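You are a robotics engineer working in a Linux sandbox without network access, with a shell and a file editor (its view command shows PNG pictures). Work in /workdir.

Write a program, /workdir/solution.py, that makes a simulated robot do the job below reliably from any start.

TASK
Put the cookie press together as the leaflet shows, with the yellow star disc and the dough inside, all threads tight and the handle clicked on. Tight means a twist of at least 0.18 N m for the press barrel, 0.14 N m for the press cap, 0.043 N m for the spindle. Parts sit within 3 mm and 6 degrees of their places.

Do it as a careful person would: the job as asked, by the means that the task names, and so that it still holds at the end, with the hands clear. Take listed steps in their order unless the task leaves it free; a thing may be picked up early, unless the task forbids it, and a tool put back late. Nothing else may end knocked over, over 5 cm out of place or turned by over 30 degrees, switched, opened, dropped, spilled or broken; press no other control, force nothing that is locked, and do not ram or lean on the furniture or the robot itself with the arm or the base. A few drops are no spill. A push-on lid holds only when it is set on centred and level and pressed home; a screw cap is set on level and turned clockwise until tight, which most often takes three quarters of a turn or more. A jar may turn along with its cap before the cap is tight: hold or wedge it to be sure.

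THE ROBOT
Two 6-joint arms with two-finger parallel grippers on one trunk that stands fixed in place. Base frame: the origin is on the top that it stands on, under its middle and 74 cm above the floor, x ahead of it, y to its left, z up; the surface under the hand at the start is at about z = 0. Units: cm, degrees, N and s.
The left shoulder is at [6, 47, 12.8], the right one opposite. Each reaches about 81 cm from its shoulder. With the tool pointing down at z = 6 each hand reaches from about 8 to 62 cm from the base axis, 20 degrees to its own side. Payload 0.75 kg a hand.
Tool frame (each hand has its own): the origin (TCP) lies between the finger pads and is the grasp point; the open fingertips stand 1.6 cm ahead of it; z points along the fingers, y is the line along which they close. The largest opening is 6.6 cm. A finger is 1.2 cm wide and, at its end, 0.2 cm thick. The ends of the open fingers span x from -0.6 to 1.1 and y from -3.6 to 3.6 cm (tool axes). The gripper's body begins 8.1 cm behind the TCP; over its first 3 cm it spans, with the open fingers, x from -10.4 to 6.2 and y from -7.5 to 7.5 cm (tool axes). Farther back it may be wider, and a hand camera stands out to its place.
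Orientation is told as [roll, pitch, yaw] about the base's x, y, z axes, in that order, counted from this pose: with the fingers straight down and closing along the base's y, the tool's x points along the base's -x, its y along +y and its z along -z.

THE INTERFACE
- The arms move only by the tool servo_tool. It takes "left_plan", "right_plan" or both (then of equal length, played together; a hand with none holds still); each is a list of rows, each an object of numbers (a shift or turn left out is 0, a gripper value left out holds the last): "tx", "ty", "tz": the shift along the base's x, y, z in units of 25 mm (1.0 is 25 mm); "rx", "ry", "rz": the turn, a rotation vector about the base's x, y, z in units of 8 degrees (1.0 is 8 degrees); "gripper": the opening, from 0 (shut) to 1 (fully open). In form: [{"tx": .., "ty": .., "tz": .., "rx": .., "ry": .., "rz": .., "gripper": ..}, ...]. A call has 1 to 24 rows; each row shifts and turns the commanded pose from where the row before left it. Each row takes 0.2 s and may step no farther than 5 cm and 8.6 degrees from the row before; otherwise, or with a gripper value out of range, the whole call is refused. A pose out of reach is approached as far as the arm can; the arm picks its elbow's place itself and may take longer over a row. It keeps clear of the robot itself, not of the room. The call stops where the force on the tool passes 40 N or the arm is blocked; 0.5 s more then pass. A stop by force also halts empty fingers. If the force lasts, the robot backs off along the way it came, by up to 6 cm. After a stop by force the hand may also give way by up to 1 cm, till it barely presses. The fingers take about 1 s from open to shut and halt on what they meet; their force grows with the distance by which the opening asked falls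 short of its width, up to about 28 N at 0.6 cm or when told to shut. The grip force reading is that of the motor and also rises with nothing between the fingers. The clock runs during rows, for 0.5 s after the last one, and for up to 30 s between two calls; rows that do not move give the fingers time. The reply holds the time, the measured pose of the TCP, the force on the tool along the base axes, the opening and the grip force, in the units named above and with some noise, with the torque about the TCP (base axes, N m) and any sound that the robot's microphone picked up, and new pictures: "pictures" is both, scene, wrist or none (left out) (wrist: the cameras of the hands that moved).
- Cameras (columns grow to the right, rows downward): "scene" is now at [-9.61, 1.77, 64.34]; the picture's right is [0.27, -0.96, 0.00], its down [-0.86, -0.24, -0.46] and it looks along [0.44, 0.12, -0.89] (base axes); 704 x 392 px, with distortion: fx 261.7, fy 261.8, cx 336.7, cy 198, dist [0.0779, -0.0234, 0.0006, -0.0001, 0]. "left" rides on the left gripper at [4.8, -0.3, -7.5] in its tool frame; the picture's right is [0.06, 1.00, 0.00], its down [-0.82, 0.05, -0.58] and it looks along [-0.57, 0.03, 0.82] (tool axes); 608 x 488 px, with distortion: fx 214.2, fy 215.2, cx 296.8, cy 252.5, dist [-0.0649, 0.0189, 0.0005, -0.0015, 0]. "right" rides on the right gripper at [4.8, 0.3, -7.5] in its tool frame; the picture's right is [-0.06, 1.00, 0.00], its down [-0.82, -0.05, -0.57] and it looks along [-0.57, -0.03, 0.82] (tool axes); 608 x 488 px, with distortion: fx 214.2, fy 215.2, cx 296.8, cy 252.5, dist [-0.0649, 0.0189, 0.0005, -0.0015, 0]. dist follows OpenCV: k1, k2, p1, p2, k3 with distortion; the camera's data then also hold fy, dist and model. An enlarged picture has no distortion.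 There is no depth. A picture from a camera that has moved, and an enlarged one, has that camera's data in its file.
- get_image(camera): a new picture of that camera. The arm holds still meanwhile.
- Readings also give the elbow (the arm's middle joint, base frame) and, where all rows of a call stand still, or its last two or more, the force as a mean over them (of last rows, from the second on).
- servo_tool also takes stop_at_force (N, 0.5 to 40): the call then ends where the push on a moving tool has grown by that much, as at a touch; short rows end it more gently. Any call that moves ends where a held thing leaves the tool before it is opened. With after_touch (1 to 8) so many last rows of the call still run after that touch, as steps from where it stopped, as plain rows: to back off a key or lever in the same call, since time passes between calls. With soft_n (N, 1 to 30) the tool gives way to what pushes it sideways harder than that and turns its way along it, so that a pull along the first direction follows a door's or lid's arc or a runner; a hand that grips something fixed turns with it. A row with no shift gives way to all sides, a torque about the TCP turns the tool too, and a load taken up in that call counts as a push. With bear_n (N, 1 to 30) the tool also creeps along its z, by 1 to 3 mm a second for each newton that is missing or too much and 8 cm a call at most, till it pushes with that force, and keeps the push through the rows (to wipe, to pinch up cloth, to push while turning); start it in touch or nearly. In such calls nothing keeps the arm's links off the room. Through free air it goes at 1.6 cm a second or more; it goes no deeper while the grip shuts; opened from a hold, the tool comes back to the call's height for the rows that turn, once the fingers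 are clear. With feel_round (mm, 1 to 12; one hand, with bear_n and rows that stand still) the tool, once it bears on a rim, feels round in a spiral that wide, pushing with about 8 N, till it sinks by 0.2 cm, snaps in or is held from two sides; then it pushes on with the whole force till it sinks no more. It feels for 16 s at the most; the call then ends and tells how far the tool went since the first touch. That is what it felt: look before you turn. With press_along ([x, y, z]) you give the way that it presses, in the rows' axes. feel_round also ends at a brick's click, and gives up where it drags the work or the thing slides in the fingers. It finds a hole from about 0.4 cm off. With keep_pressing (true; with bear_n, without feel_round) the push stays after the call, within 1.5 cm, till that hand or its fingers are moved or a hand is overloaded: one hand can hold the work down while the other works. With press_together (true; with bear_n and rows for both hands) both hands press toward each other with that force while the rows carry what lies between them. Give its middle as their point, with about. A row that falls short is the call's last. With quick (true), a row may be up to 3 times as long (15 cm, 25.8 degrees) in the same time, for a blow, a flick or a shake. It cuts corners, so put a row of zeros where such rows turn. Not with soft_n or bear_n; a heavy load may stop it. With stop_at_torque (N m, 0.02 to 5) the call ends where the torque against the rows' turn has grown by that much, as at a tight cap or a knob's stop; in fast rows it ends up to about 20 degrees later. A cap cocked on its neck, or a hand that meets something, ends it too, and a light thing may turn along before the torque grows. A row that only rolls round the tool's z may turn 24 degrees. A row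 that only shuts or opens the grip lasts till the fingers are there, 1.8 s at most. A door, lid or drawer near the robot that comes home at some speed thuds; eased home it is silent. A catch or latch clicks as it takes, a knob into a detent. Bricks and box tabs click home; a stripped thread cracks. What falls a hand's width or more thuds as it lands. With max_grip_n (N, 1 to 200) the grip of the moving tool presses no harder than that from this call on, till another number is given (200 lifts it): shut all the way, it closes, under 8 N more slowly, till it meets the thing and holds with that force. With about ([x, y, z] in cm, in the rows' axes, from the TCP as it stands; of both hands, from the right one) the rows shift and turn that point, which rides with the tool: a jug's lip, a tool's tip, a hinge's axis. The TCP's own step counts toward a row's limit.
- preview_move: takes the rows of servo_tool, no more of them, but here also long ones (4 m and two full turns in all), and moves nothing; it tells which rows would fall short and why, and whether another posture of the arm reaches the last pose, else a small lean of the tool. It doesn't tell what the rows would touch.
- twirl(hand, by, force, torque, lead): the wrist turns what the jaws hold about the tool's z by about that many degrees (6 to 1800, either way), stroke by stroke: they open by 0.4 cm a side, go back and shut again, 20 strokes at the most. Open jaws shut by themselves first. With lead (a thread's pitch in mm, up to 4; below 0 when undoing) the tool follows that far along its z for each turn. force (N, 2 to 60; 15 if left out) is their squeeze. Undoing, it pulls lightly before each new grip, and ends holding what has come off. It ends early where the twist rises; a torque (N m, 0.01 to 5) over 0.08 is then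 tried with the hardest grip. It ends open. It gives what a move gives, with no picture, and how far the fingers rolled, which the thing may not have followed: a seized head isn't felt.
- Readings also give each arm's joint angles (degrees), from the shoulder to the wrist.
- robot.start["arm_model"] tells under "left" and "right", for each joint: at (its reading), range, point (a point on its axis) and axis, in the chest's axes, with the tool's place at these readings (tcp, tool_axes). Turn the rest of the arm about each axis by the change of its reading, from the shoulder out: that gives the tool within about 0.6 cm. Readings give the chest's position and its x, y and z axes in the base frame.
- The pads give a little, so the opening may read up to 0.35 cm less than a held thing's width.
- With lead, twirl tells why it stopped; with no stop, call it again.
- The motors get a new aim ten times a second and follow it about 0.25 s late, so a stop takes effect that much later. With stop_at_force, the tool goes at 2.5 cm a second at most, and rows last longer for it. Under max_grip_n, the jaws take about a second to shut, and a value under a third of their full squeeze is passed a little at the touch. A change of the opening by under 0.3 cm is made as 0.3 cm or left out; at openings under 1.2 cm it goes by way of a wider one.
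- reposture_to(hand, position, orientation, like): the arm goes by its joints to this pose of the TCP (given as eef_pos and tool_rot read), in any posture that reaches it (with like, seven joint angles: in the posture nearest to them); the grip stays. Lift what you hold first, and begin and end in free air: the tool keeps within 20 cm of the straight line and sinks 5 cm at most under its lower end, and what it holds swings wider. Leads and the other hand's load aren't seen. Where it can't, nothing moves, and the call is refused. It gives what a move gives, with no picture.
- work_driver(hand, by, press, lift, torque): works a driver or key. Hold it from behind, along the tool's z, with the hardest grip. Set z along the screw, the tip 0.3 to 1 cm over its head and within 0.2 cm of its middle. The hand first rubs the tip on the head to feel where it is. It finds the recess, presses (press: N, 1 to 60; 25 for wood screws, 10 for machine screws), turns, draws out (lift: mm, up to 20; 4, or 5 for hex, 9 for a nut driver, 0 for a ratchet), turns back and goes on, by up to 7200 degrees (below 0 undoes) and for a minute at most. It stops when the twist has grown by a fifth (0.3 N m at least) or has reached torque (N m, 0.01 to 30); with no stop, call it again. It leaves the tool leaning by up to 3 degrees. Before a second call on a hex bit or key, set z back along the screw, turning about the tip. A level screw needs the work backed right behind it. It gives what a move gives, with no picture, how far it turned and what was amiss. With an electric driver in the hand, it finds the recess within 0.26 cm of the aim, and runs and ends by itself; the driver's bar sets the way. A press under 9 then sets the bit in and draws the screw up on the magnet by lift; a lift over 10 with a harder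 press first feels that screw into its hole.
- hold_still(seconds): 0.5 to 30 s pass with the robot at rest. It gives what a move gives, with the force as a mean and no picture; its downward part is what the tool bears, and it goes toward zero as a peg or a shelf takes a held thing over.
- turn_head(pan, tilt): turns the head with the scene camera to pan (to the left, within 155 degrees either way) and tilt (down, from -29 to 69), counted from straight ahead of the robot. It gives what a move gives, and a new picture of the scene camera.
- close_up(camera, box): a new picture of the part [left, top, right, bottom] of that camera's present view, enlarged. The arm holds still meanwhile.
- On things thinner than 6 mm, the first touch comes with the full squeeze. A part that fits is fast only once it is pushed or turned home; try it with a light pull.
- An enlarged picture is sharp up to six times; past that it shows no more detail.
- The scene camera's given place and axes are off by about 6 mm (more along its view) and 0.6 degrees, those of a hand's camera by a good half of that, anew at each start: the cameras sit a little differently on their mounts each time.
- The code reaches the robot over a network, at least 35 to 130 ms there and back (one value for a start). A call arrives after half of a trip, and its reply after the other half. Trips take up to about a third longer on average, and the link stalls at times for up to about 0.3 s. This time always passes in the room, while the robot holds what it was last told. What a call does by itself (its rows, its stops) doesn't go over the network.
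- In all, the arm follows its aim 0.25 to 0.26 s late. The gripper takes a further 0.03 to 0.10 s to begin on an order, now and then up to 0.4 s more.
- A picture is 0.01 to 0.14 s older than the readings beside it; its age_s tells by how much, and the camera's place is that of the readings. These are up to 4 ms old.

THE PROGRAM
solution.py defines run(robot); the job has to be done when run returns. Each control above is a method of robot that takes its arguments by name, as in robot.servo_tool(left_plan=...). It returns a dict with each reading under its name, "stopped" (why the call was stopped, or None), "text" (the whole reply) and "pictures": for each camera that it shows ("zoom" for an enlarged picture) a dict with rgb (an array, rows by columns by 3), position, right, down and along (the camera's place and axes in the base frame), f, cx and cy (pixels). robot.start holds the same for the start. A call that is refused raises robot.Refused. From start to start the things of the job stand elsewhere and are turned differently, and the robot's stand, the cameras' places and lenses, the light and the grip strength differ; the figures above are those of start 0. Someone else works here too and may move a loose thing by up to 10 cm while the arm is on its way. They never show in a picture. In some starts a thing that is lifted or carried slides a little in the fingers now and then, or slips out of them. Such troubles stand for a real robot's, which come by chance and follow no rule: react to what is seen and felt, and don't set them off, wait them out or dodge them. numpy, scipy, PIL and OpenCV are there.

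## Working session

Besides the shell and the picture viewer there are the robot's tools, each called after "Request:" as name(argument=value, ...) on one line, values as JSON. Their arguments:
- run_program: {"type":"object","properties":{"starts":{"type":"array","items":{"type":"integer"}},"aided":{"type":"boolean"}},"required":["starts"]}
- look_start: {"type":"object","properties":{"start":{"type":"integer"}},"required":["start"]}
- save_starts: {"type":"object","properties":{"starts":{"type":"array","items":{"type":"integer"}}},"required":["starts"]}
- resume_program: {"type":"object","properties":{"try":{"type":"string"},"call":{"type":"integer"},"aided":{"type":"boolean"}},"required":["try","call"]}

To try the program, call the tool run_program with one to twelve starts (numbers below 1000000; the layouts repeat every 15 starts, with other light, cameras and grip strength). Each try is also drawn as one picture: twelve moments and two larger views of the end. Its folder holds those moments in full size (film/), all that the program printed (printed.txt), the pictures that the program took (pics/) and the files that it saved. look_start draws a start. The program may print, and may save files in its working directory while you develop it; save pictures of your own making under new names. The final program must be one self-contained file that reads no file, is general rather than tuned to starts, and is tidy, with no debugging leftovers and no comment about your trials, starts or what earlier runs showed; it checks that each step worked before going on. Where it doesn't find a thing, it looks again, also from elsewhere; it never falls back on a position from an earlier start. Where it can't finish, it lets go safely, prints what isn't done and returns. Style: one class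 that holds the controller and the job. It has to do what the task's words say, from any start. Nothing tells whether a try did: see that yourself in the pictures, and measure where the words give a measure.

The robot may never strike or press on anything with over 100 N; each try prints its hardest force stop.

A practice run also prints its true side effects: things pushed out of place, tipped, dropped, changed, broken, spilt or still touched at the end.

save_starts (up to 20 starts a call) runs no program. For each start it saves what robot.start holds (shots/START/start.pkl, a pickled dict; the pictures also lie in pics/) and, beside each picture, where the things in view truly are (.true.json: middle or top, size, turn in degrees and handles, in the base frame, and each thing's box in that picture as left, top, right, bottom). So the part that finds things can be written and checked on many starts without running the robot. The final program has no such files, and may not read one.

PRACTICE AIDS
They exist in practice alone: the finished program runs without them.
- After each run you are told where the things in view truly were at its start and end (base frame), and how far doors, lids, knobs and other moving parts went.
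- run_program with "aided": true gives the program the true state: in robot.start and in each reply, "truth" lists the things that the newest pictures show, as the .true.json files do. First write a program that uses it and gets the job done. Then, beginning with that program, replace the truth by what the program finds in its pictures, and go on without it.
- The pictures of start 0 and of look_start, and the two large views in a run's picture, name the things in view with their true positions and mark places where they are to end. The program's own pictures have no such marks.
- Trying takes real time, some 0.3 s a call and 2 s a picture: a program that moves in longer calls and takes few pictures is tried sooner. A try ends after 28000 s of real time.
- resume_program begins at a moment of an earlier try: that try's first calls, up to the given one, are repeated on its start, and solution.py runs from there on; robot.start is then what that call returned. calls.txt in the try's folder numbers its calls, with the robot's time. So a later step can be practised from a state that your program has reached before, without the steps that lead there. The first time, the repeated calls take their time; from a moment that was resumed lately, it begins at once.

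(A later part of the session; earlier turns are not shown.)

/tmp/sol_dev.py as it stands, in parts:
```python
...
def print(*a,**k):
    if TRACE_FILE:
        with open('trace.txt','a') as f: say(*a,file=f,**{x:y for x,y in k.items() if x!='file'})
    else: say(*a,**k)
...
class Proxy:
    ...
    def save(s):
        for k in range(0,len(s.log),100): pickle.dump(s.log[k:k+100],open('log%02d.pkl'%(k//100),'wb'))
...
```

View /workdir/dbg/chk_057.png

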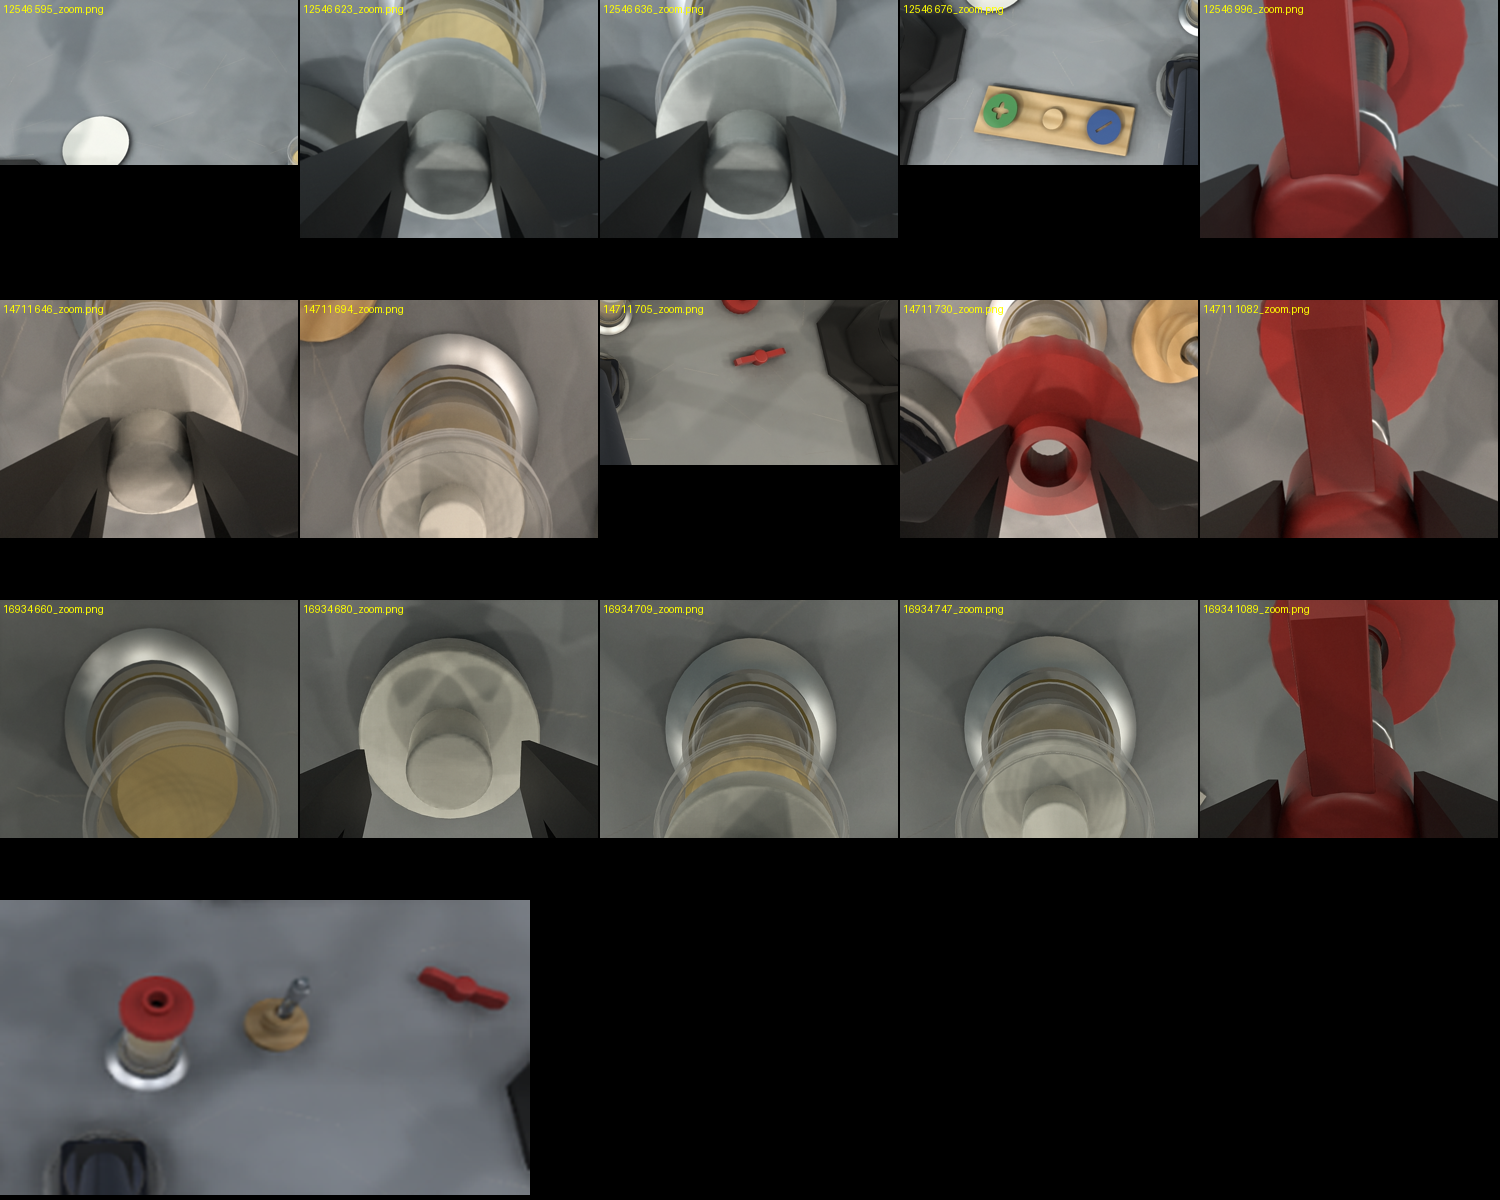

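```bash
cd /workdir && python3 - <<'E'
from PIL import Image, ImageDraw
import glob,os
fs=[f for f in sorted(glob.glob('runs/056_start12546/pics/6*.png')) if 637<int(os.path.basename(f).split('_')[0])<672]
print(fs)
W=Image.new('RGB',(1500,400))
for i,f in enumerate(fs[-3:]):
    im=Image.open(f); im.thumbnail((498,398)); W.paste(im,(i*500,0)); ImageDraw.Draw(W).text((i*500+3,3),os.path.basename(f),fill='yellow')
W.save('dbg/chk_12546.png')
E
cmp solution.py runs/057_start20228/solution.py && cmp solution.py runs/056_start8100/solution.py && echo "solution.py is the file that was tried"; grep -n "^import\|^from\|^class " solution.py; grep -n "print(" solution.py | cut -c1-120; grep -n "#" solution.py | grep -v -- "----" | cut -c1-170
```

```text
['runs/056_start12546/pics/665_right.png', 'runs/056_start12546/pics/666_zoom.png', 'runs/056_start12546/pics/667_zoom.png']
solution.py is the file that was tried
7:from contextlib import suppress
8:from functools import cache, partial
9:from itertools import pairwise, product
10:from operator import itemgetter
11:from types import SimpleNamespace as Record
13:import cv2
14:import numpy as np
15:from scipy.spatial.transform import Rotation
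670:class CookiePress:
1719:                    print(f"The {name} bears a twist of {excess:.2f} N m after {self.turned:.0f} degrees.")
1795:        print(f"The {name} is {'clicked on' if name == 'handle' else 'in its place'}.")
1834:                print(f"Setback: {setback}.")
1859:        print(f"Stopped: {reason}. Not fitted: {', '.join(name for name in STEPS if name not in self.fitted) or 'no
92:JOINT_STIFFNESS = np.array([43, 265, 227, 10, 37, 10.4])      # N m / rad
93:JOINT_PLAY = np.array([0.3, 0.8, 1.0, 0.45, 0.35, 0.3])       # width of each joint's friction band
94:JOINT_SAG = np.array([0, -0.54, -0.45, 0, -0.1, 0])           # command minus reading, mid-band
95:JOINT_LIFT = np.array([0, 0.02, 0, 0, 0, 0])                  # how both grow with each cm of reach beyond 22
200:# Ranges of log(red / green), log(green / blue) and log brightness, counted from the table's grey.
247:# Turns from upright in which a thing may rest, each with the yaws at which to seek it; more of them after a fall.
255:TWIST_NOISE = 0.04          # N m: the wrist's friction shows in its torque
278:# How a part is taken that does not stand upright; here grip is the point of its axis that comes between the pads.
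649:TROUBLES = (Setback, ValueError, cv2.error)                                 # the last two: a picture that cannot be used
654:LOOKOUTS = [(30, 24, -140), (16, 20, -50), (18, 6, 40), (5, 24, 140)]      # x, y toward the hand's side, wrist roll
655:WORK_HEIGHTS = {"left": 20.6, "right": 26.7}                                # of the TCP with the dough and the handle
656:SEATED = [0.05, 0.05, 0.12, 0.7, 0.7, 3]                                    # how closely a part sits in the press
680:        self.turned, self.twists, self.clicked, self.fast = 0, [], False, False      # how far the present part has got
822:        free = [(max(self.push(hand), 3), arm.sag)]        # push and sag for as long as the hand kept up
841:        give = 0.8 * np.degrees(torques / JOINT_STIFFNESS)          # the push unloads the gears, so their friction falls
```

View /workdir/dbg/chk_12546.png

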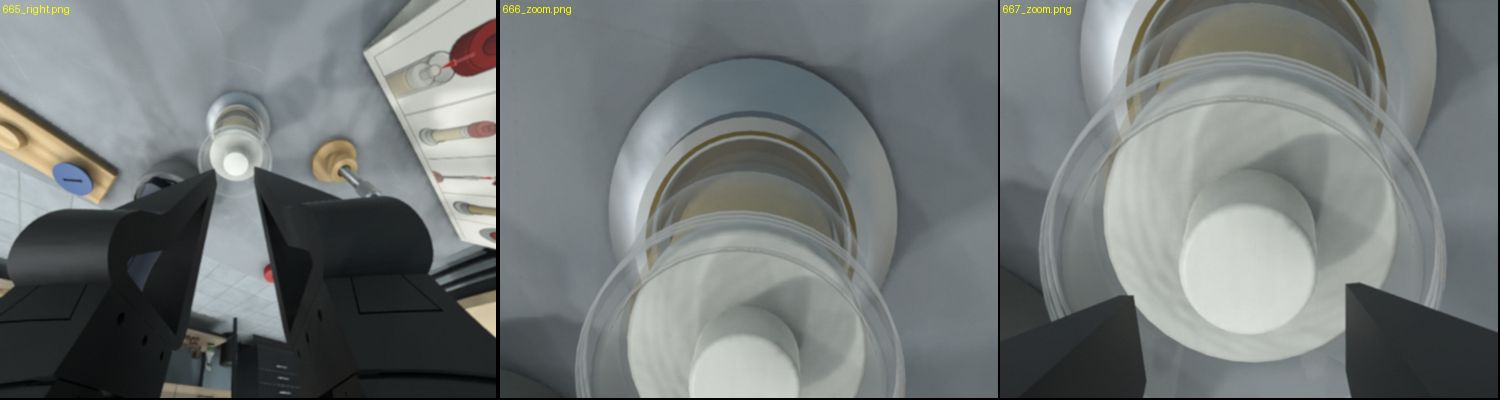

